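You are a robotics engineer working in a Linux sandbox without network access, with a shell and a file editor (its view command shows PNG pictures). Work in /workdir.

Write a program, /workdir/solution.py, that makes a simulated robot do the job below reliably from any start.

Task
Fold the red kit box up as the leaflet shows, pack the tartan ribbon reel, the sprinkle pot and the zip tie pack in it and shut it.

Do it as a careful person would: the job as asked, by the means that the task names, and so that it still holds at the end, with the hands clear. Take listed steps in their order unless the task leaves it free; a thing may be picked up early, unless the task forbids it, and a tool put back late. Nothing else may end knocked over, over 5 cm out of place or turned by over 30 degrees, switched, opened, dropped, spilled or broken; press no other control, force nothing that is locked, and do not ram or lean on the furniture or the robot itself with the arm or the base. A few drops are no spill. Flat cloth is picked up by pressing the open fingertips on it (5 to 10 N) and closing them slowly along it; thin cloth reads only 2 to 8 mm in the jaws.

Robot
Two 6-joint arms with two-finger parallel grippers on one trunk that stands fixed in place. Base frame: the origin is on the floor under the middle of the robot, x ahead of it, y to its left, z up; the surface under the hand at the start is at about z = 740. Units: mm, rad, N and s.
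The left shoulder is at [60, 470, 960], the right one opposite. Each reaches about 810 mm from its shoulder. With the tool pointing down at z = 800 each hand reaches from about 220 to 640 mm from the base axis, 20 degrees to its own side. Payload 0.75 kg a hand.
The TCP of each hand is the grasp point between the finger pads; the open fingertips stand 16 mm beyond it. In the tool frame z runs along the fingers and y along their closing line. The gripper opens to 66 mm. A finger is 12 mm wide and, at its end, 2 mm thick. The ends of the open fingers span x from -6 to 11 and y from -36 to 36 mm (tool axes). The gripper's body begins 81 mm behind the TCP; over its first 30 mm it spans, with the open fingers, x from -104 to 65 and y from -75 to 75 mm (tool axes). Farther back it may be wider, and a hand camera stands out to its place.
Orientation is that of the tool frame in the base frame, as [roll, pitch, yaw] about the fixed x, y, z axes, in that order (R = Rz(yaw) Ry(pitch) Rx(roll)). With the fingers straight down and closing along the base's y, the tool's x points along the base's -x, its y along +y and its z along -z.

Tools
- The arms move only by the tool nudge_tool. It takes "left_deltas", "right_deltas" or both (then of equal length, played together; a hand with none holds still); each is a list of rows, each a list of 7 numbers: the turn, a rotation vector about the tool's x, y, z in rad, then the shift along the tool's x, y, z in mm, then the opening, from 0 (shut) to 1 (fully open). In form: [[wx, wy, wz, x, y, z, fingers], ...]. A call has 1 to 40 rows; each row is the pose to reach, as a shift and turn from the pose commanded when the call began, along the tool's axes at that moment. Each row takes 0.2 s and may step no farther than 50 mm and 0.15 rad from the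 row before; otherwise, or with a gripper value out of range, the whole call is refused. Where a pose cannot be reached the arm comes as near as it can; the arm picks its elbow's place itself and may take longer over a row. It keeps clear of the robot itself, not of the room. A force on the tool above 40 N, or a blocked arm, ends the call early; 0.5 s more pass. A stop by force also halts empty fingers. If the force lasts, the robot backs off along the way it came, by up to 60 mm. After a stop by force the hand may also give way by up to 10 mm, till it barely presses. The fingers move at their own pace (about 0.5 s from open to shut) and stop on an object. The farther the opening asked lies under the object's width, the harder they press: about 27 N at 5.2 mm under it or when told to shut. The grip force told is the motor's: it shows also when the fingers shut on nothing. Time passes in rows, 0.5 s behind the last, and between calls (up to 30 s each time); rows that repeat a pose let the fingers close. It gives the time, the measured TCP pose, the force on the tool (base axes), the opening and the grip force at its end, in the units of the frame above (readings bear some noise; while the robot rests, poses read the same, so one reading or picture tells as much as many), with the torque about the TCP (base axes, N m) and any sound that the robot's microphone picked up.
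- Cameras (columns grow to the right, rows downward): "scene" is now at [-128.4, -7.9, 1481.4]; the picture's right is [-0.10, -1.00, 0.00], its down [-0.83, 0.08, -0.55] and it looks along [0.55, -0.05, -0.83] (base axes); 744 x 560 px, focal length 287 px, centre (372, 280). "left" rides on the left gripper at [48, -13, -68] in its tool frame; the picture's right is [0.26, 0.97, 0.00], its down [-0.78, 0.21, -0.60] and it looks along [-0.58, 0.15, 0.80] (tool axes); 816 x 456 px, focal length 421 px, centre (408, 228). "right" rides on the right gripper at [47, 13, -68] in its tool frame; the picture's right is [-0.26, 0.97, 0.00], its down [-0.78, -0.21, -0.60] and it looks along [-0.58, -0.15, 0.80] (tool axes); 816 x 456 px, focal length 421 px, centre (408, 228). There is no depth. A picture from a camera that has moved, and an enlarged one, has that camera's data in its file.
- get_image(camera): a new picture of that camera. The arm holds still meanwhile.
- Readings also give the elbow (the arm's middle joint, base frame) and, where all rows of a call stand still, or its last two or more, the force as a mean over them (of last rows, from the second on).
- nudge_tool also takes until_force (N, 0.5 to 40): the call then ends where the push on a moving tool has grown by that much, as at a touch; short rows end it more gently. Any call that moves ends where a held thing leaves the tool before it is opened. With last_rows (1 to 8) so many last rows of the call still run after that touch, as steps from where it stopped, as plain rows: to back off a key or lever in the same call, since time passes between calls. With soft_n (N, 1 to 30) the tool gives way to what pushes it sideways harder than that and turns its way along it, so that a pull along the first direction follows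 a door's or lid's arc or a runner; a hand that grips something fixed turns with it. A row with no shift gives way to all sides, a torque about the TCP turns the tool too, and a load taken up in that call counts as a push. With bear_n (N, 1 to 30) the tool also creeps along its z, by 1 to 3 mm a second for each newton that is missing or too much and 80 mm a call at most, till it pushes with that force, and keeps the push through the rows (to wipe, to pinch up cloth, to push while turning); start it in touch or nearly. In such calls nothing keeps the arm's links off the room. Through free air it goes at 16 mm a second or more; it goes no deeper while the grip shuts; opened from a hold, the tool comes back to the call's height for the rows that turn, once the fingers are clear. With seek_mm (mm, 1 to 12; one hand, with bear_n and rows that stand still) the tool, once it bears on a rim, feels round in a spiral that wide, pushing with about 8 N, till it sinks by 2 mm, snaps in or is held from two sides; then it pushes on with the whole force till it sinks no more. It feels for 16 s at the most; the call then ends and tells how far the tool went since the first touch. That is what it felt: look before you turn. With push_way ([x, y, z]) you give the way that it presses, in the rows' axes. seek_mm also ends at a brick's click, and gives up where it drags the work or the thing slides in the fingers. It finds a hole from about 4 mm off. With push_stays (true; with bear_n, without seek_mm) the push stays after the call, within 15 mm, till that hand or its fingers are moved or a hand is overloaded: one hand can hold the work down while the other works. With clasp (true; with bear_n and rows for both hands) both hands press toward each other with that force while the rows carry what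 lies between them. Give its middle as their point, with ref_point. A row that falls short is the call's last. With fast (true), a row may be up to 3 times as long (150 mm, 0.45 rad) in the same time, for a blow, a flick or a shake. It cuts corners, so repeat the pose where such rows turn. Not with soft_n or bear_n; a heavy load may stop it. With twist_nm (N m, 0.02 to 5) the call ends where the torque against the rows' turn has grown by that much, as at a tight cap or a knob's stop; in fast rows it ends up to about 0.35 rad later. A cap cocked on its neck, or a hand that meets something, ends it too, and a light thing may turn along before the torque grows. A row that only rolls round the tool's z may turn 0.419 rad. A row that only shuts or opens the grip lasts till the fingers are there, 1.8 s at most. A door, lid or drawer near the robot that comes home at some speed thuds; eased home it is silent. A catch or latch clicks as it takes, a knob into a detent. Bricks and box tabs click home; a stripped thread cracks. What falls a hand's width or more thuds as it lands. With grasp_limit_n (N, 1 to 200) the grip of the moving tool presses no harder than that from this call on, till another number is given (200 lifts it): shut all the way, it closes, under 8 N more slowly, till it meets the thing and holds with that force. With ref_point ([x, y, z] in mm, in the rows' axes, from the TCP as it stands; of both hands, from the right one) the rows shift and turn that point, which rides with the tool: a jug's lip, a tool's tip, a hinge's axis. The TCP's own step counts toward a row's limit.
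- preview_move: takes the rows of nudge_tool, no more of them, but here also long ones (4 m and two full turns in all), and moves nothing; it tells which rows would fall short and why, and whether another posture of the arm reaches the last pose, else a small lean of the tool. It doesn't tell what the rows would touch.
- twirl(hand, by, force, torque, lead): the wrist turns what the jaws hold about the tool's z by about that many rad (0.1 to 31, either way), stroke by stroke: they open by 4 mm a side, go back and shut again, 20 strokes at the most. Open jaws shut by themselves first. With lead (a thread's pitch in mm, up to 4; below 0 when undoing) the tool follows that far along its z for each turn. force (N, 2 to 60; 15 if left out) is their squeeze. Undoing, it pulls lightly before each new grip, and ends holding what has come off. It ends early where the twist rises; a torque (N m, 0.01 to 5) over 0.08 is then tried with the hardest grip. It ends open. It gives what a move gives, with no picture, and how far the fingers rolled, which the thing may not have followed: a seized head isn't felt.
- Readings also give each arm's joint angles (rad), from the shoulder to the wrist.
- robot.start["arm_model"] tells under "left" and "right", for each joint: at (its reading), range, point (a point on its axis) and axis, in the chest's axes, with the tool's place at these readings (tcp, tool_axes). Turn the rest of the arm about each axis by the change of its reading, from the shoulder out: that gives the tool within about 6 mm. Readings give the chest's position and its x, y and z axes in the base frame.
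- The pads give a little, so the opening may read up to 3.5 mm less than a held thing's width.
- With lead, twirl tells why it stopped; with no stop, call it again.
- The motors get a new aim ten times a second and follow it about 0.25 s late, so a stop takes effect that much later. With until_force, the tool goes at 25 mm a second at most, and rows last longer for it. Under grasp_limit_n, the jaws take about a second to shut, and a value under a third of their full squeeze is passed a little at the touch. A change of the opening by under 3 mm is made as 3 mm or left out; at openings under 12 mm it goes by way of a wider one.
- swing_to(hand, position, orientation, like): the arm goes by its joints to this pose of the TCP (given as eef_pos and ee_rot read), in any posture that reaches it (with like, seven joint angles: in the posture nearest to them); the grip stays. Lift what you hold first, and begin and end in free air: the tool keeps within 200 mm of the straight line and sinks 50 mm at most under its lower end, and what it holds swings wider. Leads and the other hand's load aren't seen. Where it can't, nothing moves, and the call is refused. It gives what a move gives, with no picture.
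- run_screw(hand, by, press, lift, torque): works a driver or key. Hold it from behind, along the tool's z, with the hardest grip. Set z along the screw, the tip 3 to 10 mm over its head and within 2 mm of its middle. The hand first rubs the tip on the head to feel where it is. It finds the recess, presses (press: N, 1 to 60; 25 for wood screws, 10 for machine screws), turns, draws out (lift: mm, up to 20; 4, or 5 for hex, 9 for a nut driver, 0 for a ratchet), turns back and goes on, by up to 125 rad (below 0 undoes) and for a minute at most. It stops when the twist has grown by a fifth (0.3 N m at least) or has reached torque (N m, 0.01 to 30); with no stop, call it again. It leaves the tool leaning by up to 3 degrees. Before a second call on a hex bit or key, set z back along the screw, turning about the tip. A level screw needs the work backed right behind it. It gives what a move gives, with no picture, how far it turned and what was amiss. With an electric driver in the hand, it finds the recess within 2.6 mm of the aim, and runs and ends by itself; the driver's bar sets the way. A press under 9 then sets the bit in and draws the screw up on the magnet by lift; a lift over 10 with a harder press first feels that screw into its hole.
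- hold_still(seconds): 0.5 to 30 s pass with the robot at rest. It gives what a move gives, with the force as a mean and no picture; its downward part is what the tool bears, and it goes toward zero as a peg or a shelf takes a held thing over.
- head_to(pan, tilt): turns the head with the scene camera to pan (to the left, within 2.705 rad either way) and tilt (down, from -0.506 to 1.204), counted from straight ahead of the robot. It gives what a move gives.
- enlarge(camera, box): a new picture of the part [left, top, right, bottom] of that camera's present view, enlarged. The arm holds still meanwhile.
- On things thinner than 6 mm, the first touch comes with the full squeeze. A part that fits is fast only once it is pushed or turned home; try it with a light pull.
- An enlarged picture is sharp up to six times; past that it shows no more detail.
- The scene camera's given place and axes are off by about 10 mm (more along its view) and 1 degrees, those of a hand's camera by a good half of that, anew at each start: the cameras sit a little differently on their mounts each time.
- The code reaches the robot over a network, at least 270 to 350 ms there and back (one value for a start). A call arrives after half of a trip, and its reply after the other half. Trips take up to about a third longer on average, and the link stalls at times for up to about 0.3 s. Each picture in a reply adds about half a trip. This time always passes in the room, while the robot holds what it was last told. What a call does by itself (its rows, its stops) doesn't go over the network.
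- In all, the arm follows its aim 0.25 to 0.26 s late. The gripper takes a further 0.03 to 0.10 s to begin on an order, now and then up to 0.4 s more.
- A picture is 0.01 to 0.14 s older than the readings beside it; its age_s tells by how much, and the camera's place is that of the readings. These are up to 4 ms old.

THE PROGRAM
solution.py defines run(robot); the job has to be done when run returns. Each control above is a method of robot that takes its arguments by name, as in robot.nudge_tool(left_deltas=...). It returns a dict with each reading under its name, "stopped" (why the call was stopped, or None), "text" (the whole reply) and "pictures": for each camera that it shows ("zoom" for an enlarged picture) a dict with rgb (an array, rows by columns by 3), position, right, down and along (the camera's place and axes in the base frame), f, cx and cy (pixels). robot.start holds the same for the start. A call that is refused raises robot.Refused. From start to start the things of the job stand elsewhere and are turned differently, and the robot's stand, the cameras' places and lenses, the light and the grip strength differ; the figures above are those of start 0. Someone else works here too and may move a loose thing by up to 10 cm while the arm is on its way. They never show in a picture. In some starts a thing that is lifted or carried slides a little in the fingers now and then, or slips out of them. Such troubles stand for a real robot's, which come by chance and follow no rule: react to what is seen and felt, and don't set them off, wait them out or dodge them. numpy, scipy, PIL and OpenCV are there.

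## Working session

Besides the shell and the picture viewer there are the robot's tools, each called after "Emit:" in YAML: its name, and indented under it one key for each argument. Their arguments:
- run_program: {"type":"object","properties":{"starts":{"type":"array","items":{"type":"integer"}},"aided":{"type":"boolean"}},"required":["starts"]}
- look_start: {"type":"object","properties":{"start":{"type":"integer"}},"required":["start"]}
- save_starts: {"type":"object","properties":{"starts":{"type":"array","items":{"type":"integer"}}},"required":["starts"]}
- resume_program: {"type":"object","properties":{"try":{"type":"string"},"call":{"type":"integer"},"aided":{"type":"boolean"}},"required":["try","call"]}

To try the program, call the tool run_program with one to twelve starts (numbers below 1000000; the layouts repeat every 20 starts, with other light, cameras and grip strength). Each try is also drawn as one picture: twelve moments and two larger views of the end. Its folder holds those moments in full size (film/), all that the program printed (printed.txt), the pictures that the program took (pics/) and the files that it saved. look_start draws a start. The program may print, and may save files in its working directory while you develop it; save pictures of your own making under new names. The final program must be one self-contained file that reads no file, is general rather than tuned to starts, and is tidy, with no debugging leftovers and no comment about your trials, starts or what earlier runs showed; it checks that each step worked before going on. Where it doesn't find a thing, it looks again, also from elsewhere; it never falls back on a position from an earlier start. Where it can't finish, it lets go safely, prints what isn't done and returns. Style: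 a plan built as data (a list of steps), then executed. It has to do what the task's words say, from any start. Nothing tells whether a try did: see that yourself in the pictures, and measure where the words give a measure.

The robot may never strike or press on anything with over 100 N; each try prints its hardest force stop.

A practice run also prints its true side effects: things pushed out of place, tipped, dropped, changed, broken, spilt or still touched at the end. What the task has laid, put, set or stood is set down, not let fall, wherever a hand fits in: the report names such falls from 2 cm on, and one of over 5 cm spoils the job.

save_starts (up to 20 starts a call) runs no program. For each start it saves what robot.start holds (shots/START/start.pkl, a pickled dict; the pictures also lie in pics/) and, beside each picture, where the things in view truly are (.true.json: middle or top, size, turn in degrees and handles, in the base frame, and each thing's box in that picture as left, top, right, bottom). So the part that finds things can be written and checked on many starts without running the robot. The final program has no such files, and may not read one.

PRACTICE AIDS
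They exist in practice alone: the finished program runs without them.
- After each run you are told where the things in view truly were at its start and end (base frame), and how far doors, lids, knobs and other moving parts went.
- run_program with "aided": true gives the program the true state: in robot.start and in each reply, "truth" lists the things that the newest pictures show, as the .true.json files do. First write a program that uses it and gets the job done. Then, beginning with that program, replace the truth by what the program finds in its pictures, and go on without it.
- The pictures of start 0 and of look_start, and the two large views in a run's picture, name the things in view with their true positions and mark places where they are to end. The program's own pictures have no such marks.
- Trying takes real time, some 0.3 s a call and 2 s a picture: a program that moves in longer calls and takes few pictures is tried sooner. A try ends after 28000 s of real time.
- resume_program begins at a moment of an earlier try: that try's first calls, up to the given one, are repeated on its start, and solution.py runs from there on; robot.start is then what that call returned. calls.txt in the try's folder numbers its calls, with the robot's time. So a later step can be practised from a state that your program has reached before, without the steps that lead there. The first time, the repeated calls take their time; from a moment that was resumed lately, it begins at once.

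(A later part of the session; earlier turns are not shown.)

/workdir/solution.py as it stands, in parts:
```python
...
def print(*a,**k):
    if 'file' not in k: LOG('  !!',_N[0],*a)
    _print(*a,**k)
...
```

Emit:
resume_program:
  try: "129_start152"
  call: 209
  aided: true

```text
start 152: the program ran to its end; ended at 711 s after 59 calls; force stops 0; side effects: kit box is still touched; picture: runs/146_start152/film.png
truly, at the start (base frame, mm): red kit box middle [331.0, -275.0, 741.0], turned 170.0 degrees; tartan ribbon reel middle [374.0, 95.0, 756.0], turned -92.0 degrees; red kit box inside top [330.0, -276.0, 743.0], turned 170.0 degrees; sprinkle pot middle [458.0, 92.0, 757.0], turned -92.0 degrees; zip tie pack middle [543.0, 89.0, 754.0], turned -92.0 degrees; red kit box front wall middle [352.0, -149.0, 741.0], turned to -0.0 degrees (shut 90.0, open 0.0); red kit box wall top middle [357.0, -121.0, 741.0], turned to -0.0 degrees (shut 90.0, open 0.0); red kit box right front ear middle [232.0, -129.0, 741.0], turned to -0.0 degrees (shut 90.0, open 0.0); red kit box inner wall middle [362.0, -93.0, 741.0], turned to 0.0 degrees (shut 90.0, open 0.0); red kit box right side middle [210.0, -254.0, 741.0], turned to -0.0 degrees (shut 90.0, open 0.0); red kit box left front ear middle [472.0, -169.0, 741.0], turned to -0.0 degrees (shut 90.0, open 0.0); red kit box left side middle [451.0, -295.0, 741.0], turned to 0.0 degrees (shut 90.0, open 0.0); trims tray middle [463.0, 92.0, 746.0], turned -92.0 degrees; red kit box back wall middle [310.0, -400.0, 741.0], turned to -0.0 degrees (shut 90.0, open 0.0); red kit box left back ear middle [430.0, -420.0, 741.0], turned to 0.0 degrees (shut 90.0, open 0.0); towel middle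 [480.0, 283.0, 761.0], its own corners [[614.0, 297.0, 742.0], [541.0, 345.0, 741.0], [345.0, 219.0, 763.0], [471.0, 298.0, 783.0]], 21% lying open
truly, at the end (base frame, mm): red kit box middle [338.0, -124.0, 741.0], turned 180.0 degrees; tartan ribbon reel middle [374.0, 95.0, 756.0], turned -92.0 degrees; red kit box inside top [338.0, -126.0, 743.0], turned 180.0 degrees; sprinkle pot middle [458.0, 92.0, 757.0], turned -92.0 degrees; zip tie pack middle [543.0, 89.0, 754.0], turned -92.0 degrees; red kit box right back ear middle [269.0, -222.0, 767.0], turned to 89.8 degrees (shut 90.0, open 0.0); red kit box back wall middle [337.0, -252.0, 741.0], turned to 0.0 degrees (shut 90.0, open 0.0); red kit box left back ear middle [405.0, -222.0, 767.0], turned to 92.0 degrees (shut 90.0, open 0.0); red kit box right side middle [241.0, -124.0, 767.0], turned to 90.2 degrees (shut 90.0, open 0.0); red kit box left side middle [434.0, -125.0, 767.0], turned to 90.2 degrees (shut 90.0, open 0.0); red kit box inner wall middle [338.0, -30.0, 767.0], turned to 89.0 degrees (shut 90.0, open 0.0); red kit box wall top middle [338.0, -26.0, 793.0], turned to 90.2 degrees (shut 90.0, open 0.0); red kit box front wall middle [338.0, -22.0, 767.0], turned to 89.4 degrees (shut 90.0, open 0.0); red kit box right front ear middle [271.0, -26.0, 767.0], turned to 89.6 degrees (shut 90.0, open 0.0); red kit box lid middle [337.0, -374.0, 741.0], turned to -0.0 degrees (shut 90.0, open 0.0); red kit box left front ear middle [405.0, -26.0, 767.0], turned to 89.6 degrees (shut 90.0, open 0.0)
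truly, parts that move: red kit box front wall turns from 90 (shut) to 0 (open) degrees: -0 at the start, -0 to 90.4 on the way, 89.4 at the end; red kit box wall top turns from 90 (shut) to 0 (open) degrees: -0 at the start, -0.1 to 97 on the way, 90.2 at the end; red kit box right front ear turns from 90 (shut) to 0 (open) degrees: -0 at the start, -0 to 89.9 on the way, 89.6 at the end; red kit box inner wall turns from 90 (shut) to 0 (open) degrees: 0 at the start, -0.8 to 102.7 on the way, 89 at the end; red kit box right side turns from 90 (shut) to 0 (open) degrees: -0 at the start, -0 to 90.2 on the way, 90.2 at the end; red kit box left front ear turns from 90 (shut) to 0 (open) degrees: -0 at the start, -0 to 89.9 on the way, 89.6 at the end; red kit box left side turns from 90 (shut) to 0 (open) degrees: 0 at the start, 0 to 91.8 on the way, 90.2 at the end; red kit box back wall turns from 90 (shut) to 0 (open) degrees: -0 at the start, -0 to -0 on the way, 0 at the end
```

Emit:
resume_program:
  try: "107_start139"
  call: 196
  aided: true

```text
start 139: the program ran to its end; ended at 639 s after 60 calls; force stops 0; side effects: kit box is still touched; picture: runs/147_start139/film.png
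truly, at the start (base frame, mm): red kit box middle [439.0, -287.0, 741.0], turned 179.0 degrees; tartan ribbon reel middle [375.0, 73.0, 756.0], turned -87.0 degrees; red kit box inside top [439.0, -289.0, 743.0], turned 179.0 degrees; sprinkle pot middle [460.0, 77.0, 757.0], turned -87.0 degrees; zip tie pack middle [544.0, 81.0, 754.0], turned -87.0 degrees; trims tray middle [465.0, 77.0, 746.0], turned -87.0 degrees; red kit box inner wall middle [444.0, -103.0, 741.0], turned to 0.0 degrees (shut 90.0, open 0.0); red kit box right side middle [317.0, -284.0, 741.0], turned to 0.0 degrees (shut 90.0, open 0.0); red kit box right front ear middle [320.0, -156.0, 741.0], turned to -0.0 degrees (shut 90.0, open 0.0); red kit box front wall middle [442.0, -160.0, 741.0], turned to -0.0 degrees (shut 90.0, open 0.0); red kit box wall top middle [443.0, -131.0, 741.0], turned to -0.0 degrees (shut 90.0, open 0.0); towel middle [530.0, 283.0, 761.0], its own corners [[664.0, 297.0, 742.0], [591.0, 345.0, 741.0], [395.0, 219.0, 763.0], [521.0, 298.0, 783.0]], 21% lying open; red kit box right back ear middle [314.0, -411.0, 741.0], turned to 0.0 degrees (shut 90.0, open 0.0); red kit box back wall middle [436.0, -414.0, 741.0], turned to -0.0 degrees (shut 90.0, open 0.0); red kit box left side middle [561.0, -290.0, 741.0], turned to 0.0 degrees (shut 90.0, open 0.0); red kit box left front ear middle [564.0, -163.0, 741.0], turned to -0.0 degrees (shut 90.0, open 0.0)
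truly, at the end (base frame, mm): red kit box middle [316.0, -136.0, 741.0], turned -175.0 degrees; tartan ribbon reel middle [375.0, 73.0, 756.0], turned -87.0 degrees; red kit box inside top [316.0, -138.0, 743.0], turned -175.0 degrees; sprinkle pot middle [460.0, 77.0, 757.0], turned -87.0 degrees; zip tie pack middle [544.0, 81.0, 754.0], turned -87.0 degrees; red kit box right back ear middle [258.0, -243.0, 767.0], turned to 85.2 degrees (shut 90.0, open 0.0); red kit box back wall middle [328.0, -263.0, 742.0], turned to 0.0 degrees (shut 90.0, open 0.0); red kit box left back ear middle [393.0, -229.0, 767.0], turned to 88.5 degrees (shut 90.0, open 0.0); red kit box right side middle [220.0, -145.0, 767.0], turned to 90.2 degrees (shut 90.0, open 0.0); red kit box left side middle [412.0, -128.0, 767.0], turned to 90.1 degrees (shut 90.0, open 0.0); red kit box inner wall middle [308.0, -42.0, 768.0], turned to 95.0 degrees (shut 90.0, open 0.0); red kit box wall top middle [307.0, -38.0, 793.0], turned to 84.1 degrees (shut 90.0, open 0.0); red kit box front wall middle [307.0, -35.0, 767.0], turned to 89.5 degrees (shut 90.0, open 0.0); red kit box right front ear middle [241.0, -45.0, 767.0], turned to 89.6 degrees (shut 90.0, open 0.0); red kit box left front ear middle [374.0, -32.0, 767.0], turned to 89.6 degrees (shut 90.0, open 0.0); red kit box lid middle [339.0, -385.0, 742.0], turned to -0.0 degrees (shut 90.0, open 0.0)
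truly, parts that move: red kit box inner wall turns from 90 (shut) to 0 (open) degrees: 0 at the start, 0 to 104 on the way, 95 at the end; red kit box right side turns from 90 (shut) to 0 (open) degrees: 0 at the start, 0 to 90.2 on the way, 90.2 at the end; red kit box right front ear turns from 90 (shut) to 0 (open) degrees: -0 at the start, -0 to 90.4 on the way, 89.6 at the end; red kit box front wall turns from 90 (shut) to 0 (open) degrees: -0 at the start, -0 to 90.5 on the way, 89.5 at the end; red kit box wall top turns from 90 (shut) to 0 (open) degrees: -0 at the start, -0 to 97.3 on the way, 84.1 at the end; red kit box right back ear turns from 90 (shut) to 0 (open) degrees: 0 at the start, 0 to 85.5 on the way, 85.2 at the end; red kit box back wall turns from 90 (shut) to 0 (open) degrees: -0 at the start, -0 to -0 on the way, 0 at the end; red kit box left side turns from 90 (shut) to 0 (open) degrees: 0 at the start, 0 to 91.9 on the way, 90.1 at the end
```

Emit:
resume_program:
  try: "129_start151"
  call: 192
  aided: true

```text
start 151: the program ran to its end; ended at 684 s after 52 calls; force stops 0; side effects: kit box is still touched; picture: runs/148_start151/film.png
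truly, at the start (base frame, mm): red kit box middle [304.0, -124.0, 741.0], turned 161.0 degrees; tartan ribbon reel middle [292.0, 197.0, 756.0], turned -96.0 degrees; red kit box inside top [304.0, -126.0, 743.0], turned 161.0 degrees; sprinkle pot middle [376.0, 188.0, 757.0], turned -96.0 degrees; zip tie pack middle [461.0, 179.0, 754.0], turned -96.0 degrees; trims tray middle [381.0, 188.0, 746.0], turned -96.0 degrees; red kit box inner wall middle [366.0, 50.0, 741.0], turned to 0.0 degrees (shut 90.0, open 0.0); red kit box wall top middle [356.0, 23.0, 741.0], turned to -0.0 degrees (shut 90.0, open 0.0); towel middle [430.0, 383.0, 761.0], its own corners [[564.0, 397.0, 742.0], [491.0, 445.0, 741.0], [295.0, 319.0, 763.0], [421.0, 398.0, 783.0]], 21% lying open; red kit box front wall middle [347.0, -4.0, 741.0], turned to -0.0 degrees (shut 90.0, open 0.0); red kit box left side middle [420.0, -165.0, 741.0], turned to 0.0 degrees (shut 90.0, open 0.0); red kit box back wall middle [262.0, -244.0, 741.0], turned to -0.0 degrees (shut 90.0, open 0.0); red kit box right front ear middle [232.0, 37.0, 741.0], turned to -0.0 degrees (shut 90.0, open 0.0); red kit box right side middle [189.0, -83.0, 741.0], turned to 0.0 degrees (shut 90.0, open 0.0); red kit box left back ear middle [377.0, -284.0, 741.0], turned to 0.0 degrees (shut 90.0, open 0.0); red kit box left front ear middle [462.0, -44.0, 741.0], turned to -0.0 degrees (shut 90.0, open 0.0)
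truly, at the end (base frame, mm): red kit box middle [364.0, -90.0, 741.0], turned 179.0 degrees; tartan ribbon reel middle [292.0, 197.0, 756.0], turned -96.0 degrees; red kit box inside top [364.0, -92.0, 743.0], turned 179.0 degrees; sprinkle pot middle [376.0, 188.0, 757.0], turned -96.0 degrees; zip tie pack middle [461.0, 179.0, 754.0], turned -96.0 degrees; red kit box right back ear middle [295.0, -187.0, 767.0], turned to 89.8 degrees (shut 90.0, open 0.0); red kit box back wall middle [363.0, -217.0, 741.0], turned to 0.0 degrees (shut 90.0, open 0.0); red kit box left back ear middle [430.0, -188.0, 766.0], turned to 91.8 degrees (shut 90.0, open 0.0); red kit box right side middle [268.0, -89.0, 767.0], turned to 90.0 degrees (shut 90.0, open 0.0); red kit box left side middle [460.0, -91.0, 767.0], turned to 91.5 degrees (shut 90.0, open 0.0); red kit box inner wall middle [365.0, 5.0, 768.0], turned to 92.3 degrees (shut 90.0, open 0.0); red kit box wall top middle [366.0, 9.0, 793.0], turned to 86.9 degrees (shut 90.0, open 0.0); red kit box front wall middle [366.0, 12.0, 767.0], turned to 89.5 degrees (shut 90.0, open 0.0); red kit box lid middle [361.0, -339.0, 741.0], turned to -0.0 degrees (shut 90.0, open 0.0); red kit box right lid wing middle [249.0, -341.0, 742.0], turned to 0.0 degrees (shut 90.0, open 0.0); red kit box left lid wing middle [473.0, -344.0, 742.0], turned to 0.0 degrees (shut 90.0, open 0.0)
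truly, parts that move: red kit box inner wall turns from 90 (shut) to 0 (open) degrees: 0 at the start, 0 to 103.7 on the way, 92.3 at the end; red kit box wall top turns from 90 (shut) to 0 (open) degrees: -0 at the start, -0.1 to 97.7 on the way, 86.9 at the end; red kit box front wall turns from 90 (shut) to 0 (open) degrees: -0 at the start, -0 to 90 on the way, 89.5 at the end; red kit box left side turns from 90 (shut) to 0 (open) degrees: 0 at the start, 0 to 91.9 on the way, 91.5 at the end; red kit box back wall turns from 90 (shut) to 0 (open) degrees: -0 at the start, -0 to -0 on the way, 0 at the end; red kit box right front ear turns from 90 (shut) to 0 (open) degrees: -0 at the start, -0 to 89.6 on the way, 89.6 at the end; red kit box right side turns from 90 (shut) to 0 (open) degrees: 0 at the start, 0 to 90.1 on the way, 90 at the end; red kit box left back ear turns from 90 (shut) to 0 (open) degrees: 0 at the start, 0 to 91.9 on the way, 91.8 at the end
```

```bash
cd /workdir; python3 dev/sc.py 146 147 148; for r in 146 147 148; do echo $r; sed -n '/TUCK/,$p' runs/${r}_*/detail.txt | grep -E "TUCK|plan|#|!!|fw|END|push 0 0 -7" | sed 's/ nudg t[0-9]* |//; s/ push 0 0 -7//; s/ gap 60 grip 0\..//' | cut -c1-150 | head -16; done
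```

```text
146_start152
  plan 222 l 2.5 (53,0,1,4.5,34) r 1.2 (45,30) cpu 3.7
    10@46,-0(8) W27 H26 340 -210 178.7 wt?0/13
   true 0.2 13.2 -0.8
   true 31.8 15.5 1.4
147_start139
  plan 208 l 3.3 (53,0,1,4.5,34) r 0.8 (45,30) cpu 2.4
    6@47,-1(8) W28 H30 352 -235 181.2 wt?0/15 iw?0/5
   true 0.9 14.7 5.1
   true 30.3 15.5 5.9
148_start151
  plan 193 l 0.1 (0,0,-1,4.5,22) r 0.1 (0,65) cpu 0.3
    9@42,2(9) W23 H23 357 -140 179.7 wt?0/11
   true 0.7 10.8 1.0
   true 31.7 13.1 3.1
146
TUCK THE INNER WALL IN try 0 call 235 t 629
  plan 246 l 3.4 20 r 1.0 (20,65) cpu 2.0
255 l0 at 22 -86 9 short -2 -1 0 push 0 0 -1 F -0 0 4 gap 38 grip 0.5 | r2 at 20 63 3 short -2 -3 1 F 3 2 17
256 l2 at 22 -90 6 short -2 -3 0 push 0 0 0 F -9 23 -2 gap 26 grip 4.5 | r0 at 20 63 3 short -2 -2 1 F 3 2 16
257 l13 at 21 -98 5 short -1 0 -4 push 0 0 -17 F 6 -12 22 gap 8 grip 21.5 | r0 at 20 63 3 short -1 -2 1 F 1 2 14
   # 258 ['heard: click, click']
258 l10 at 21 -98 5 short -1 0 -4 push 0 0 -10 F 2 -4 19 gap 8 grip 22.0 | r0 at 20 63 3 short -1 -2 1 F 1 2 15
259 l9 at 21 -98 11 short -1 -0 -1 push 0 0 0 F 0 -3 -5 | r0 at 20 63 3 short -1 -2 1 F 3 2 16 gap 60 grip 0.0
260 l6 at 21 -97 77 short -1 -1 -1 push 0 0 0 F -1 -1 -5 | r0 at 20 63 3 short -1 -2 1 F 2 2 16 gap 60 grip 0.1
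262 l17 at 29 -96 74 short 1 -0 -1 push 0 0 0 F -9 18 -2 gap 30 grip 0.0 | r0 at 21 62 3 short -1 -2 1 F 2 1 15
263 l3 at 30 -97 54 short -0 0 1 push 0 0 0 F -0 -0 6 gap 30 grip 0.1 | r0 at 21 62 3 short -1 -2 1 F 1 1 16
264 l6 at 30 -97 53 short 0 0 1 push 0 0 -15 F -8 14 20 gap 30 grip 0.1 | r0 at 21 62 3 short -1 -2 1 F 1 2 14
265 l6 at 30 -97 80 short -0 0 -1 push 0 0 0 F 1 -3 -6 gap 30 grip 0.0 | r0 at 21 62 3 short -1 -2 1 F 1 1 16
  look 266 331 -125 180.1 err -6.3 -0.9 0.3 fw?90/89 wt?84/90 iw?96/89
267 l27 at 3 -606 245 short -1 1 -1 push 0 0 0 F -9 0 2 gap 30 grip 0.1 | r0 at 20 63 3 short -1 -2 1 F 1 2 16
  look 268 331 -126 180.1 err -6.3 -1.3 0.4 fw=87/89 wt?84/90 iw?96/89
147
TUCK THE INNER WALL IN try 0 call 221 t 554
  plan 232 l 4.8 20 r 1.6 (20,65) cpu 1.8
241 l0 at 21 -87 7 short -1 1 2 push 0 0 -1 F 3 -9 5 gap 36 grip 0.8 | r2 at 18 64 5 short -1 -2 -1 F 4 4 17
242 l2 at 22 -91 2 short -2 -1 3 push 0 0 0 F -5 18 -3 gap 26 grip 6.0 | r0 at 18 64 5 short -1 -2 -1 F 6 2 17 gap 60 grip 1.0
243 l13 at 23 -100 2 short -3 2 -1 push 0 0 -17 F 5 -14 20 gap 8 grip 24.3 | r0 at 18 63 5 short -1 -1 -1 F 3 2 15
244 l10 at 23 -99 1 short -3 1 -0 push 0 0 -10 F 2 -1 17 gap 9 grip 4.7 | r0 at 18 63 5 short -1 -1 -1 F 2 3 17
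245 l9 at 23 -99 1 short -3 1 -0 push 0 0 -10 F 4 -12 15 gap 8 grip 27.5 | r0 at 18 63 5 short -1 -1 -1 F 3 2 19
   # 246 ['heard: click, click']
246 l9 at 23 -99 1 short -3 1 -0 push 0 0 -10 F 4 -12 15 gap 9 grip 6.6 | r0 at 18 63 5 short -1 -2 -1 F 3 2 18
247 l9 at 22 -97 10 short -2 -1 -0 push 0 0 0 F -0 -1 -5 | r0 at 18 63 5 short -1 -1 -1 F 3 2 18 gap 60 grip 0.3
248 l6 at 22 -98 76 short -2 -0 0 push 0 0 0 F -1 1 -5 | r0 at 18 63 5 short -1 -1 -1 F 3 2 18 gap 60 grip 0.1
250 l16 at 0 -91 73 short -0 -0 1 push 0 0 0 F -6 16 -3 gap 30 grip 0.1 | r0 at 19 64 5 short -1 -1 -1 F 2 1 18
251 l3 at 1 -92 56 short -1 0 0 push 0 0 0 F -1 2 3 gap 30 grip 0.1 | r0 at 19 64 5 short -1 -1 -1 F 2 1 18
252 l6 at 1 -92 54 short -1 -0 1 push 0 0 -15 F -1 6 18 gap 29 grip 0.0 | r0 at 19 64 5 short -1 -1 -1 F 2 1 17
253 l6 at -1 -91 79 short 1 -0 1 push 0 0 0 F 0 -1 -6 gap 30 grip 0.0 | r0 at 19 64 5 short -1 -1 -1 F 3 1 20
  look 254 316 -137 185.3 err 0.0 -0.8 0.2 fw?90/90 wt?84/84 iw?96/95
148
TUCK THE INNER WALL IN try 0 call 207 t 583
  plan 218 l 1.7 0 r 0.3 (20,65) cpu 1.6
227 l0 at 2 -88 4 short -2 1 5 push 0 0 -1 F -6 7 2 gap 36 grip 2.5 | r2 at 17 67 3 short -1 -4 1 F 7 8 18
228 l2 at 1 -92 3 short -1 -0 3 push 0 0 0 F -4 8 -0 gap 26 grip 6.7 | r0 at 17 67 3 short -1 -4 1 F 3 4 20
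229 l13 at 1 -101 3 short -1 3 -2 push 0 0 -17 F 8 -13 21 gap 8 grip 30.0 | r0 at 17 66 4 short -1 -3 1 F 1 4 16
230 l10 at 1 -101 2 short -1 3 -1 push 0 0 -10 F 9 -15 16 gap 9 grip 6.7 | r0 at 17 66 3 short -1 -3 1 F 3 4 18
231 l9 at 1 -101 2 short -1 3 -1 push 0 0 -10 F -0 -2 18 gap 8 grip 33.0 | r0 at 17 66 3 short -0 -3 1 F 3 4 18
232 l9 at 1 -101 2 short -1 3 -1 push 0 0 -10 F -1 -2 20 gap 9 grip 6.6 | r0 at 17 66 3 short -0 -3 1 F 3 4 18
233 l9 at 1 -101 2 short -1 3 -1 push 0 0 -10 F -1 -2 18 gap 9 grip 3.9 | r0 at 16 66 3 short -0 -3 1 F 2 3 17
   # 234 ['heard: click, click']
234 l13 at 1 -101 2 short -1 3 -1 push 0 0 -17 F 8 -15 22 gap 8 grip 33.1 | r0 at 16 66 4 short -0 -3 1 F 1 1 15
235 l10 at -2 -95 14 short 2 -3 -4 push 0 0 0 F -6 8 -6 | r0 at 16 66 4 short -0 -3 1 F 3 3 17 gap 60 grip 0.7
236 l6 at 1 -98 77 short -1 -0 -1 push 0 0 0 F 1 -0 -5 | r0 at 16 66 4 short -0 -3 0 F 3 4 17 gap 60 grip 0.4
238 l17 at 0 -96 74 short -0 -0 -1 push 0 0 0 F -11 17 -1 gap 30 grip 0.0 | r0 at 18 67 4 short -0 -2 0 F 2 3 17
239 l3 at -0 -96 54 short 0 -0 1 push 0 0 0 F -1 3 6 gap 30 grip 0.0 | r0 at 19 67 4 short -0 -2 0 F 1 3 16
240 l6 at 0 -96 53 short -0 -0 1 push 0 0 -15 F -4 7 18 gap 31 grip 0.8 | r0 at 19 67 3 short -0 -2 1 F 3 3 16
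```

```bash
cd /workdir && cp -r src dev/keep/src_149 && cat mk.sh && ./mk.sh final && wc -l solution.py && awk 'length>100' solution.py | wc -l && python3 -m pyflakes solution.py 2>&1 | head; diff -r dev/keep/src_128 src | head -300
```

```text
#!/bin/bash
# mk.sh final | mk.sh dev [STOP text] [state.pkl] [extra.py]
cd /workdir
python3 - "$@" <<'PY'
import sys,glob,base64
a=sys.argv[1:]+['']*4
s='\n\n'.join(open(f).read().rstrip('\n')+'\n' for f in sorted(glob.glob('src/[a-z]_*.py')))
if a[0]=='dev':
    s+="\nSTOP=%r\nSTATE=%r\n"%(a[1],[base64.b64encode(open(f,'rb').read()).decode() for f in a[2].split(',') if f])+open('dev/harness.py').read()+(open(a[3]).read() if a[3] else '')
open('solution.py','w').write(s)
PY
python3 -c "import solution" && wc -l solution.py
2409 solution.py
2409 solution.py
0
python3.13: No module named pyflakes
diff -r dev/keep/src_128/i_walls.py src/i_walls.py
6c6
<             'wing': (166, 172), 'flap': (105, 125)}
---
>             'top': (53, 63), 'wing': (166, 172), 'flap': (105, 125)}
29c29
< def crack_keys(make, hinge, u, length, force):
---
> def crack_keys(make, hinge, u, length, force, angles=(7, 13, 19, 25, 32)):
34,35c34
<     for a, step in ((75 / length, 0.5), (300 / length, 2.3),
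<                     *product((7, 13, 19, 25, 32), [length / 22])):
---
>     for a, step in ((75 / length, 0.5), (300 / length, 2.3), *product(angles, [length / 22])):
37c36
<         push = min(1, a / 13) * 230 / length * normal - force * (1 - a / 120) * out
---
>         push = min(1, a / angles[1]) * 230 / length * normal - force * (1 - a / 120) * out
41a41,53
> def crack_crease(job, hand, make_strokes, forces):
>     """Lifts an edge and leaves it, with one force after another until the finger keeps hold."""
>     for force in forces:
>         crack, leave = make_strokes(force=force)[:2]
>         reach(job, hand, crack)
>         stroke(job, hand, crack[1:], braced=True)
>         borne = job.reading(hand, 'grasp_force') > 0.8
>         stroke(job, hand, leave, braced=True)
>         job.look()
>         if borne:
>             break
> 
> 
103,111c115,116
<     for force in (18, 20, 22, 24) * int(now <= 3):
<         crack, leave = side_strokes(side, *work.tag, force=force)[:2]
<         reach(job, work.hand, crack)
<         stroke(job, work.hand, crack[1:], braced=True)
<         borne = job.reading(work.hand, 'grasp_force') > 0.8
<         stroke(job, work.hand, leave, braced=True)
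<         job.look()
<         if borne:
<             break
---
>     if now <= 3:
>         crack_crease(job, work.hand, partial(side_strokes, side, *work.tag), (18, 20, 22, 24))
186,192c191,193
< def front_strokes(x, lean, flip, tilts, force=11):
<     """The strokes that come up to the inner wall's edge, pry it up and push the front panels over.
< 
<     The tool's tilt falls from the first of tilts to the second while prying, so that the elbow
<     does the lifting; the shoulder of a stretched arm is too weak for it.
<     """
<     end, make = 210.5 if 35 < abs(x) < 71 else 207.5, scooper(-Y, lean, flip, tilts[0])
---
> def front_edge(x):
>     """How far the inner wall's edge lies from the middle of the base; the tabs stand out."""
>     return 210.5 if 35 < abs(x) < 71 else 207.5
194,219d194
<     def at(angles, depth, push, step):
<         tilt = np.interp(sum(angles), (0, 44, 96), tilts)
<         point, way = behind(rolled(angles), (x, -end, 0), -Y, depth + end - 207.5, tilt)
<         return scooper(-Y, lean, flip, tilt)(point, push * way + min(push, 1.5) * UP, step)
< 
<     come = [make((x, -end - 9, 40)), make((x, -end - 9, -1), -3 * UP, 6, rest=1),
<             make((x, -end, -1), force * (0.9 * Y - 0.25 * UP), 2)]
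<     pry = [at(angles, depth, force, 3) for angles, depth in (
<         ((2, 1, 1), 1), ((4, 4, 3), 1), ((7, 7, 5), 2), ((12, 11, 7), 3), ((22, 14, 8), 4))]
<     over = [at(*stage) for stage in (
<         ((40, 24, 10), 8, 5, 7), ((56, 30, 10), 12, 4, 7), ((68, 36, 10), 14, 4, 7),
<         ((45, 26, 6), 14, 0, 12), ((26, 20, 2), 14, 0, 12), ((12, 14, 0), 14, 0, 12))]
<     return come, pry, over + [make((x, -end - 12, 50), step=12)]
< 
< 
< def scoop_front(job, tag, wanted):
<     """Between the keys of the prying, the force on the jaws tells how hard the finger bears."""
<     (come, pry, over), force = front_strokes(*tag), 11
<     reach(job, 'left', come)
<     stroke(job, 'left', come[1:], braced=True)
<     for n in range(len(pry)):
<         borne = 2 * job.reading('left', 'grasp_force')
<         force = force + np.clip(0.7 * (wanted - borne), -3, 3 - n) if borne > 4 else 5
<         k, lag = front_strokes(*tag, force)[1][n], max(0, shortfall(job, 'left')[2])
<         stroke(job, 'left', [k._replace(T=shifted(k.T, lag * UP))], braced=True)
<     stroke(job, 'left', over, braced=True)
220a196,197
> def front_crack(x, lean, flip, tilt, top, force=15):
>     """The strokes that bend the wall top's two creases and let the inner wall down again.
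222,223c199,218
< def front_is_up(job):
<     return job.angles['front wall'] + job.angles['wall top'] > 20
---
>     The push along the inner wall keeps the front wall flat meanwhile.
>     """
>     lifting = partial(crack_keys, scooper(-Y, lean, flip, tilt), np.array([x, -156, CARD / 2]), -Y,
>                       front_edge(x) - 156, angles=np.linspace(12, top, 5))
>     eased = lifting(4)
>     return lifting(force), [k._replace(step=5) for k in eased[:-4:-1]] + eased[:1]
> 
> 
> def front_scoop(x, lean, flip, tilt):
>     """The stroke that gets under the inner wall's raised edge and pushes the front panels over."""
>     end, make = front_edge(x), scooper(-Y, lean, flip, tilt)
>     keys = [make((x, -end - 9, 40)), make((x, -end - 9, -1), -3 * UP, 6, rest=1),
>             make((x, -end, -1), 8 * Y - 2 * UP, 2)]
>     for angles, depth, force, step in (
>             ((4, 4, 3), 1, 8, 3), ((12, 11, 7), 3, 7, 3), ((22, 14, 8), 4, 6, 4),
>             ((40, 24, 10), 8, 5, 7), ((56, 30, 10), 12, 4, 7), ((68, 36, 10), 14, 4, 7),
>             ((45, 26, 6), 14, 0, 12), ((26, 20, 2), 14, 0, 12), ((12, 14, 0), 14, 0, 12)):
>         point, way = behind(rolled(angles), (x, -end, 0), -Y, depth, tilt)
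>         keys.append(make(point, force * way + min(force, 1.5) * UP, step))
>     return keys + [make((x, -end - 12, 50), step=12)]
227,232c222,229
<     liked = 30 if job.attempt % 2 else 22
<     work = [Choice((lean / 4) ** 2 + (x / 60) ** 2 + (tilts[0] != liked) * (0.5 + job.attempt),
<                    'left', sum(front_strokes(x, lean, flip, tilts), []), (x, lean, flip, tilts))
<             for x, lean, flip, tilts in product((-20, 0, 20, 53), (0, 4, 8), (1, -1),
<                                                 ((22, 14, 22), (30, 20, 36)))]
<     planner = with_holder(job, work, FRONT, ['right'], [(x, y, 19) for x, y, _ in BASE_SPOTS],
---
>     """An upright finger holds the edge best for cracking; a tilted one gets under it."""
>     work, top = [], overbend(job, 'wall top')
>     for *stance, upright, tilted in product((-20, 0, 20, 53), (0, 12, 24), (1, -1), (4.5, 14),
>                                             (22, 34)):
>         cost = (stance[0] / 60) ** 2 + (stance[1] / 20) ** 2 + upright / 3 + tilted / 24 - 2.4
>         keys = front_crack(*stance, upright, top)[0] + front_scoop(*stance, tilted)
>         work.append(Choice(cost, 'left', keys, (*stance, upright, tilted)))
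>     planner = with_holder(job, work, FRONT, ['right'], [(x, y, 17) for x, y, _ in BASE_SPOTS],
236,240c233,237
<     for force in (15, 12, 16, 13):
<         scoop_front(job, work.tag, force)
<         job.look({'front wall': (0, 45), 'wall top': (0, 24)})
<         if front_is_up(job):
<             break
---
>     *stance, upright, tilted = work.tag
>     crack_crease(job, 'left', partial(front_crack, *stance, upright, top), (15, 12, 17, 14))
>     scoop = front_scoop(*stance, tilted)
>     reach(job, 'left', scoop)
>     stroke(job, 'left', scoop[1:], braced=True)
294c291,294
<     """Rolls the inner wall down and works its tabs into their slots, pinching hard and lightly."""
---
>     """Rolls the inner wall down and works its tabs into their slots, pinching hard and lightly.
> 
>     Before the jaws close in, the holding hand eases off, so that the box can centre between them.
>     """
296c296,298
<     stroke(job, 'left', keys[1:-3])
---
>     stroke(job, 'left', keys[1:-4])
>     stroke(job, 'right', [present(job, 'right')._replace(push=-7 * UP)])
>     stroke(job, 'left', keys[-4:-3])
diff -r dev/keep/src_128/z_run.py src/z_run.py
42c42,43
<              creases({'front wall': (0, 45), 'wall top': (0, 24)}), front_is_up),
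---
>              creases({'front wall': (0, 45), 'wall top': (0, 36)}),
>              lambda job: job.angles['front wall'] > 18),
```

```bash
cd /workdir && python3 - <<'PY'
import ast,re
s=open('solution.py').read()
t=ast.parse(s)
names=[]
for n in t.body:
    if isinstance(n,(ast.FunctionDef,ast.ClassDef)): names.append(n.name)
    elif isinstance(n,ast.Assign):
        for x in ast.walk(n):
            if isinstance(x,ast.Name) and isinstance(x.ctx,ast.Store): names.append(x.id)
    elif isinstance(n,(ast.Import,ast.ImportFrom)):
        for a in n.names: names.append((a.asname or a.name).split('.')[0])
for n in ast.walk(t):
    if isinstance(n,ast.ClassDef):
        for m in n.body:
            if isinstance(m,ast.FunctionDef) and not m.name.startswith('__'): names.append(m.name)
for n in sorted(set(names)):
    if len(re.findall(r'\b'+re.escape(n)+r'\b',s))<2: print('unused',n)
import collections
print([k for k,v in collections.Counter([n.name for n in t.body if isinstance(n,(ast.FunctionDef,ast.ClassDef))]).items() if v>1])
PY
grep -n "open(\|truth\|pickle\|print(" solution.py; cat src/z_run.py
```

```text
unused run
[]
2127:def footprint(name, T):
2134:    return block_distance(footprint(name, T), INSIDE.low, INSIDE.high).max()
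2220:        block_distance(apply(inv(block.pose), footprint(name, T)), block.low, block.high).min() > 5
2376:            print(f'Trying to {step.text}: {trouble}.')
2381:        print(f'After trying to {step.text}: {trouble}.')
2407:            print(f'Parking the hands: {trouble}.')
2408:        print('Not done: ' + '; '.join(step.text for step in undone)
# ---------------------------------------------------------------------------- the plan
# A step says what it is to do, how, how to look at what came of it, when it is done, and
# which earlier steps a failed try may undo.

Step = namedtuple('Step', 'text act look done undoes', defaults=((),))
TRIES = 5


def creases(guesses):
    return partial(measure, guesses=guesses)


def folding(name, act, low, high, least, others={}):
    """A crease is done at its least angle, or a degree under that for each try made."""
    return Step(f'fold the {name}', act, creases({name: (low, high), **others}),
                lambda job: job.angles[name] >= least - job.attempt)


def packing(name):
    return Step(f'pack the {name}', partial(pack, name=name), partial(find_item, name=name),
                partial(is_packed, name=name))


def make_plan(job):
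    """The steps in the leaflet's order; first comes the side for which the blank lies better."""
    order = ('right', 'left') if job.box[0, 3] > 385 else ('left', 'right')
    standing = {'lid': (-15, 50), 'back wall': (10, 55)}
    sides = [folding(f'{side} side', partial(fold_side, side=side), 0, 112, 92,
                     dict.fromkeys(family(f'{side} side')[1:], (-70, 10))) for side in order]
    ears = [folding(f'{side} {end} ear', partial(fold_ear, side=side, end=end), -60, 110, least,
                    {f'{side} side': (70, 104)})
            for side in order[::-1] for end, least in (('back', 88), ('front', 79))]
    lift = Step('lift the lid off the table', lift_lid, creases({}),
                lambda job: flap_edge(job)[2] > 8)
    lid_folds = [*(folding(f'{side} wing', partial(fold_wing, side=side), 0, 110, 92,
                           {**standing, 'flap': (-40, 60)}) for side in ('right', 'left')),
                 folding('flap', fold_flap, -40, 85, 35, standing)]
    return [
        *sides,
        *ears,
        Step('raise the front wall', raise_front,
             creases({'front wall': (0, 45), 'wall top': (0, 36)}),
             lambda job: job.angles['front wall'] > 18),
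        Step('tuck the inner wall in', tuck_front, look_at_roll, roll_is_down),
        lift,
        Step('raise the back wall', raise_back, creases({'back wall': (0, 50), 'lid': (0, 50)}),
             lambda job: job.angles['back wall'] > 18, [lift]),
        *lid_folds,
        *map(packing, ITEMS),
        Step('shut the lid', shut_lid, look_at_lid, lid_is_shut, lid_folds)]


PREPARATION = [Step('find the blank', calibrate, lambda job: None, lambda job: job.calibrated)]


def attempt(job, step):
    """Makes one try at a step and looks at what came of it; says whether that could be seen."""
    try:
        try:
            step.act(job)
        except Moved:
            let_go(job, *SIGN)
        except Stuck as trouble:
            print(f'Trying to {step.text}: {trouble}.')
            back_off(job)
        step.look(job)
        return True
    except Stuck as trouble:
        print(f'After trying to {step.text}: {trouble}.')
        return False


def execute(job, steps):
    """Carries the steps out in their order; gives those that are left undone."""
    for k, step in enumerate(steps):
        seen, tries, job.attempt = True, 0, 0
        while not (seen and step.done(job)):
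            if tries == TRIES:
                return steps[k:]
            if tries:
                execute(job, step.undoes)
            job.attempt = tries
            seen = attempt(job, step)
            job.attempt = tries = tries + 1
    return []


def run(robot):
    job = Job(robot)
    undone = execute(job, PREPARATION) or execute(job, make_plan(job))
    if undone:
        try:
            back_off(job)
        except Stuck as trouble:
            print(f'Parking the hands: {trouble}.')
        print('Not done: ' + '; '.join(step.text for step in undone)
              + ('.' if job.calibrated else '; and so all of the job.'))
```

Emit:
run_program:
  starts: [179,172,162,163,164,165,166,167,168,169,170,171]

```text
start 179: the program ran to its end; ended at 1341 s after 461 calls; force stops 1, the hardest at 43 N; side effects: none; picture: runs/149_start179/film.png
truly, at the start (base frame, mm): red kit box middle [439.0, -287.0, 741.0], turned 179.0 degrees; tartan ribbon reel middle [375.0, 73.0, 756.0], turned -87.0 degrees; red kit box inside top [439.0, -289.0, 743.0], turned 179.0 degrees; sprinkle pot middle [460.0, 77.0, 757.0], turned -87.0 degrees; zip tie pack middle [544.0, 81.0, 754.0], turned -87.0 degrees; trims tray middle [465.0, 77.0, 746.0], turned -87.0 degrees; red kit box back wall middle [436.0, -414.0, 741.0], turned to -0.0 degrees (shut 90.0, open 0.0); red kit box right side middle [317.0, -284.0, 741.0], turned to 0.0 degrees (shut 90.0, open 0.0); red kit box right back ear middle [314.0, -411.0, 741.0], turned to 0.0 degrees (shut 90.0, open 0.0); red kit box inner wall middle [444.0, -103.0, 741.0], turned to 0.0 degrees (shut 90.0, open 0.0); red kit box left side middle [561.0, -290.0, 741.0], turned to 0.0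 degrees (shut 90.0, open 0.0); red kit box front wall middle [442.0, -160.0, 741.0], turned to -0.0 degrees (shut 90.0, open 0.0); red kit box wall top middle [443.0, -131.0, 741.0], turned to -0.0 degrees (shut 90.0, open 0.0); red kit box right front ear middle [320.0, -156.0, 741.0], turned to -0.0 degrees (shut 90.0, open 0.0); red kit box left back ear middle [558.0, -417.0, 741.0], turned to 0.0 degrees (shut 90.0, open 0.0); leaflet middle [707.0, -277.0, 873.0], turned -90.0 degrees
truly, at the end (base frame, mm): red kit box middle [307.0, -120.0, 741.0], turned -179.0 degrees; tartan ribbon reel middle [340.0, -152.0, 755.0], turned -165.0 degrees; zip tie pack middle [266.0, -137.0, 753.0], turned -89.0 degrees; towel middle [530.0, 283.0, 761.0], its own corners [[664.0, 297.0, 742.0], [591.0, 345.0, 741.0], [395.0, 219.0, 763.0], [521.0, 298.0, 783.0]], 21% lying open; red kit box back wall middle [308.0, -223.0, 767.0], turned to 86.5 degrees (shut 90.0, open 0.0); red kit box left back ear middle [376.0, -217.0, 767.0], turned to 90.4 degrees (shut 90.0, open 0.0); red t-shirt middle [574.0, -853.0, 772.0], its own corners (two of the hem, then the upper outer ends) [[570.0, -774.0, 741.0], [578.0, -846.0, 741.0], [476.0, -902.0, 741.0], [651.0, -798.0, 741.0]], the middle of its top edge [551.0, -937.0, 745.0], 21% lying open
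truly, parts that move: red kit box back wall turns from 90 (shut) to 0 (open) degrees: -0 at the start, -0.3 to 90.6 on the way, 86.5 at the end; red kit box right side turns from 90 (shut) to 0 (open) degrees: 0 at the start, 0 to 160.1 on the way, 90.2 at the end; red kit box right back ear turns from 90 (shut) to 0 (open) degrees: 0 at the start, -71.9 to 108.2 on the way, 89.6 at the end; red kit box inner wall turns from 90 (shut) to 0 (open) degrees: 0 at the start, 0 to 103.5 on the way, 87.6 at the end; red kit box left side turns from 90 (shut) to 0 (open) degrees: 0 at the start, 0 to 162.2 on the way, 90.9 at the end; red kit box front wall turns from 90 (shut) to 0 (open) degrees: -0 at the start, -0 to 90.5 on the way, 89.4 at the end; red kit box wall top turns from 90 (shut) to 0 (open) degrees: -0 at the start, -0.1 to 97.4 on the way, 91.6 at the end; red kit box right front ear turns from 90 (shut) to 0 (open) degrees: -0 at the start, -71.5 to 120.1 on the way, 89.6 at the end
Trying to pack the zip tie pack: a move ended early (stopped in row 24 (left hand): the held thing left the tool; the commanded pose is now the measured one).
Trying to shut the lid: a hand was blocked.
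Trying to shut the lid: the hands find no postures for it.
Trying to shut the lid: the hands find no postures for it.
Trying to shut the lid: the hands find no postures for it.
Trying to shut the lid: the hands find no postures for it.
Not done: shut the lid.

start 172: the program ran to its end; ended at 1120 s after 390 calls; force stops 0; side effects: none; picture: runs/149_start172/film.png
truly, at the start (base frame, mm): red kit box middle [331.0, -275.0, 741.0], turned 170.0 degrees; tartan ribbon reel middle [374.0, 95.0, 756.0], turned -92.0 degrees; red kit box inside top [330.0, -276.0, 743.0], turned 170.0 degrees; sprinkle pot middle [458.0, 92.0, 757.0], turned -92.0 degrees; zip tie pack middle [543.0, 89.0, 754.0], turned -92.0 degrees; red kit box front wall middle [352.0, -149.0, 741.0], turned to -0.0 degrees (shut 90.0, open 0.0); red kit box left side middle [451.0, -295.0, 741.0], turned to 0.0 degrees (shut 90.0, open 0.0); red kit box wall top middle [357.0, -121.0, 741.0], turned to -0.0 degrees (shut 90.0, open 0.0); red kit box right side middle [210.0, -254.0, 741.0], turned to -0.0 degrees (shut 90.0, open 0.0); red kit box left front ear middle [472.0, -169.0, 741.0], turned to -0.0 degrees (shut 90.0, open 0.0); red kit box inner wall middle [362.0, -93.0, 741.0], turned to 0.0 degrees (shut 90.0, open 0.0); red kit box back wall middle [310.0, -400.0, 741.0], turned to -0.0 degrees (shut 90.0, open 0.0); red kit box right front ear middle [232.0, -129.0, 741.0], turned to -0.0 degrees (shut 90.0, open 0.0); red kit box left back ear middle [430.0, -420.0, 741.0], turned to 0.0 degrees (shut 90.0, open 0.0); trims tray middle [463.0, 92.0, 746.0], turned -92.0 degrees; red kit box lid middle [289.0, -520.0, 741.0], turned to 0.0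 degrees (shut 90.0, open 0.0)
truly, at the end (base frame, mm): red kit box middle [328.0, -103.0, 741.0], turned -176.0 degrees; tartan ribbon reel middle [360.0, -129.0, 755.0], turned -164.0 degrees; sprinkle pot middle [359.0, -67.0, 756.0], turned -168.0 degrees; zip tie pack middle [285.0, -108.0, 753.0], turned -86.0 degrees; towel middle [480.0, 283.0, 761.0], its own corners [[614.0, 297.0, 742.0], [541.0, 345.0, 741.0], [345.0, 219.0, 763.0], [471.0, 298.0, 783.0]], 21% lying open; red t-shirt middle [524.0, -853.0, 772.0], its own corners (two of the hem, then the upper outer ends) [[520.0, -774.0, 741.0], [528.0, -846.0, 741.0], [426.0, -902.0, 741.0], [601.0, -798.0, 741.0]], the middle of its top edge [501.0, -937.0, 745.0], 21% lying open; red kit box back wall middle [335.0, -205.0, 767.0], turned to 87.7 degrees (shut 90.0, open 0.0); red kit box right back ear middle [267.0, -206.0, 767.0], turned to 89.5 degrees (shut 90.0, open 0.0); red kit box left back ear middle [402.0, -196.0, 767.0], turned to 89.5 degrees (shut 90.0, open 0.0)
truly, parts that move: red kit box front wall turns from 90 (shut) to 0 (open) degrees: -0 at the start, -0 to 90.2 on the way, 89.4 at the end; red kit box left side turns from 90 (shut) to 0 (open) degrees: 0 at the start, 0 to 162.7 on the way, 90.3 at the end; red kit box wall top turns from 90 (shut) to 0 (open) degrees: -0 at the start, -0.1 to 97 on the way, 89.5 at the end; red kit box right side turns from 90 (shut) to 0 (open) degrees: -0 at the start, -0 to 153.2 on the way, 90.2 at the end; red kit box left front ear turns from 90 (shut) to 0 (open) degrees: -0 at the start, -78.8 to 140 on the way, 89.6 at the end; red kit box inner wall turns from 90 (shut) to 0 (open) degrees: 0 at the start, 0 to 101.1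 on the way, 89.7 at the end; red kit box back wall turns from 90 (shut) to 0 (open) degrees: -0 at the start, -0.2 to 90.5 on the way, 87.7 at the end; red kit box right front ear turns from 90 (shut) to 0 (open) degrees: -0 at the start, -48.9 to 139 on the way, 89.6 at the end

start 162: the program ran to its end; ended at 1076 s after 355 calls; force stops 0; side effects: none; picture: runs/149_start162/film.png
truly, at the start (base frame, mm): red kit box middle [318.0, -115.0, 741.0], turned -163.0 degrees; tartan ribbon reel middle [550.0, 256.0, 756.0], turned 93.0 degrees; red kit box inside top [319.0, -117.0, 743.0], turned -163.0 degrees; sprinkle pot middle [465.0, 251.0, 757.0], turned 93.0 degrees; zip tie pack middle [380.0, 246.0, 754.0], turned 93.0 degrees; red kit box front wall middle [282.0, 7.0, 741.0], turned to -0.0 degrees (shut 90.0, open 0.0); red kit box left side middle [435.0, -81.0, 741.0], turned to 0.0 degrees (shut 90.0, open 0.0); red kit box left front ear middle [399.0, 41.0, 741.0], turned to -0.0 degrees (shut 90.0, open 0.0); red kit box wall top middle [274.0, 34.0, 741.0], turned to -0.0 degrees (shut 90.0, open 0.0); red kit box inner wall middle [266.0, 62.0, 741.0], turned to 0.0 degrees (shut 90.0, open 0.0); red kit box right side middle [201.0, -150.0, 741.0], turned to 0.0 degrees (shut 90.0, open 0.0); red kit box back wall middle [355.0, -237.0, 741.0], turned to -0.0 degrees (shut 90.0, open 0.0); red kit box left back ear middle [471.0, -202.0, 741.0], turned to 0.0 degrees (shut 90.0, open 0.0); trims tray middle [460.0, 251.0, 746.0], turned 93.0 degrees; red kit box right back ear middle [237.0, -272.0, 741.0], turned to 0.0 degrees (shut 90.0, open 0.0); towel middle [430.0, 433.0, 761.0], its own corners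 [[564.0, 447.0, 742.0], [491.0, 495.0, 741.0], [295.0, 369.0, 763.0], [421.0, 448.0, 783.0]], 21% lying open
truly, at the end (base frame, mm): red kit box middle [366.0, -84.0, 741.0], turned -179.0 degrees; zip tie pack middle [324.0, -86.0, 753.0], turned 91.0 degrees; towel middle [430.0, 433.0, 761.0], its own corners [[564.0, 447.0, 742.0], [491.0, 495.0, 741.0], [295.0, 369.0, 763.0], [421.0, 448.0, 783.0]], 21% lying open; red t-shirt middle [474.0, -703.0, 772.0], its own corners (two of the hem, then the upper outer ends) [[470.0, -624.0, 741.0], [478.0, -696.0, 741.0], [376.0, -752.0, 741.0], [551.0, -648.0, 741.0]], the middle of its top edge [451.0, -787.0, 745.0], 21% lying open; trims tray middle [460.0, 251.0, 746.0], turned 93.0 degrees; red kit box back wall middle [368.0, -187.0, 767.0], turned to 87.6 degrees (shut 90.0, open 0.0); red kit box right back ear middle [301.0, -184.0, 766.0], turned to 89.5 degrees (shut 90.0, open 0.0)
truly, parts that move: red kit box front wall turns from 90 (shut) to 0 (open) degrees: -0 at the start, -0 to 89.7 on the way, 89.5 at the end; red kit box left side turns from 90 (shut) to 0 (open) degrees: 0 at the start, 0 to 161.8 on the way, 91.2 at the end; red kit box left front ear turns from 90 (shut) to 0 (open) degrees: -0 at the start, -77.2 to 129.9 on the way, 89.6 at the end; red kit box wall top turns from 90 (shut) to 0 (open) degrees: -0 at the start, -0.1 to 97.8 on the way, 94.8 at the end; red kit box inner wall turns from 90 (shut) to 0 (open) degrees: 0 at the start, 0 to 103.2 on the way, 84.6 at the end; red kit box right side turns from 90 (shut) to 0 (open) degrees: 0 at the start, 0 to 158 on the way, 91.5 at the end; red kit box back wall turns from 90 (shut) to 0 (open) degrees: -0 at the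 start, -0.2 to 90.5 on the way, 87.6 at the end; red kit box left back ear turns from 90 (shut) to 0 (open) degrees: 0 at the start, -77 to 136 on the way, 89.5 at the end

start 163: the program ran to its end; ended at 1040 s after 352 calls; force stops 0; side effects: none; picture: runs/149_start163/film.png
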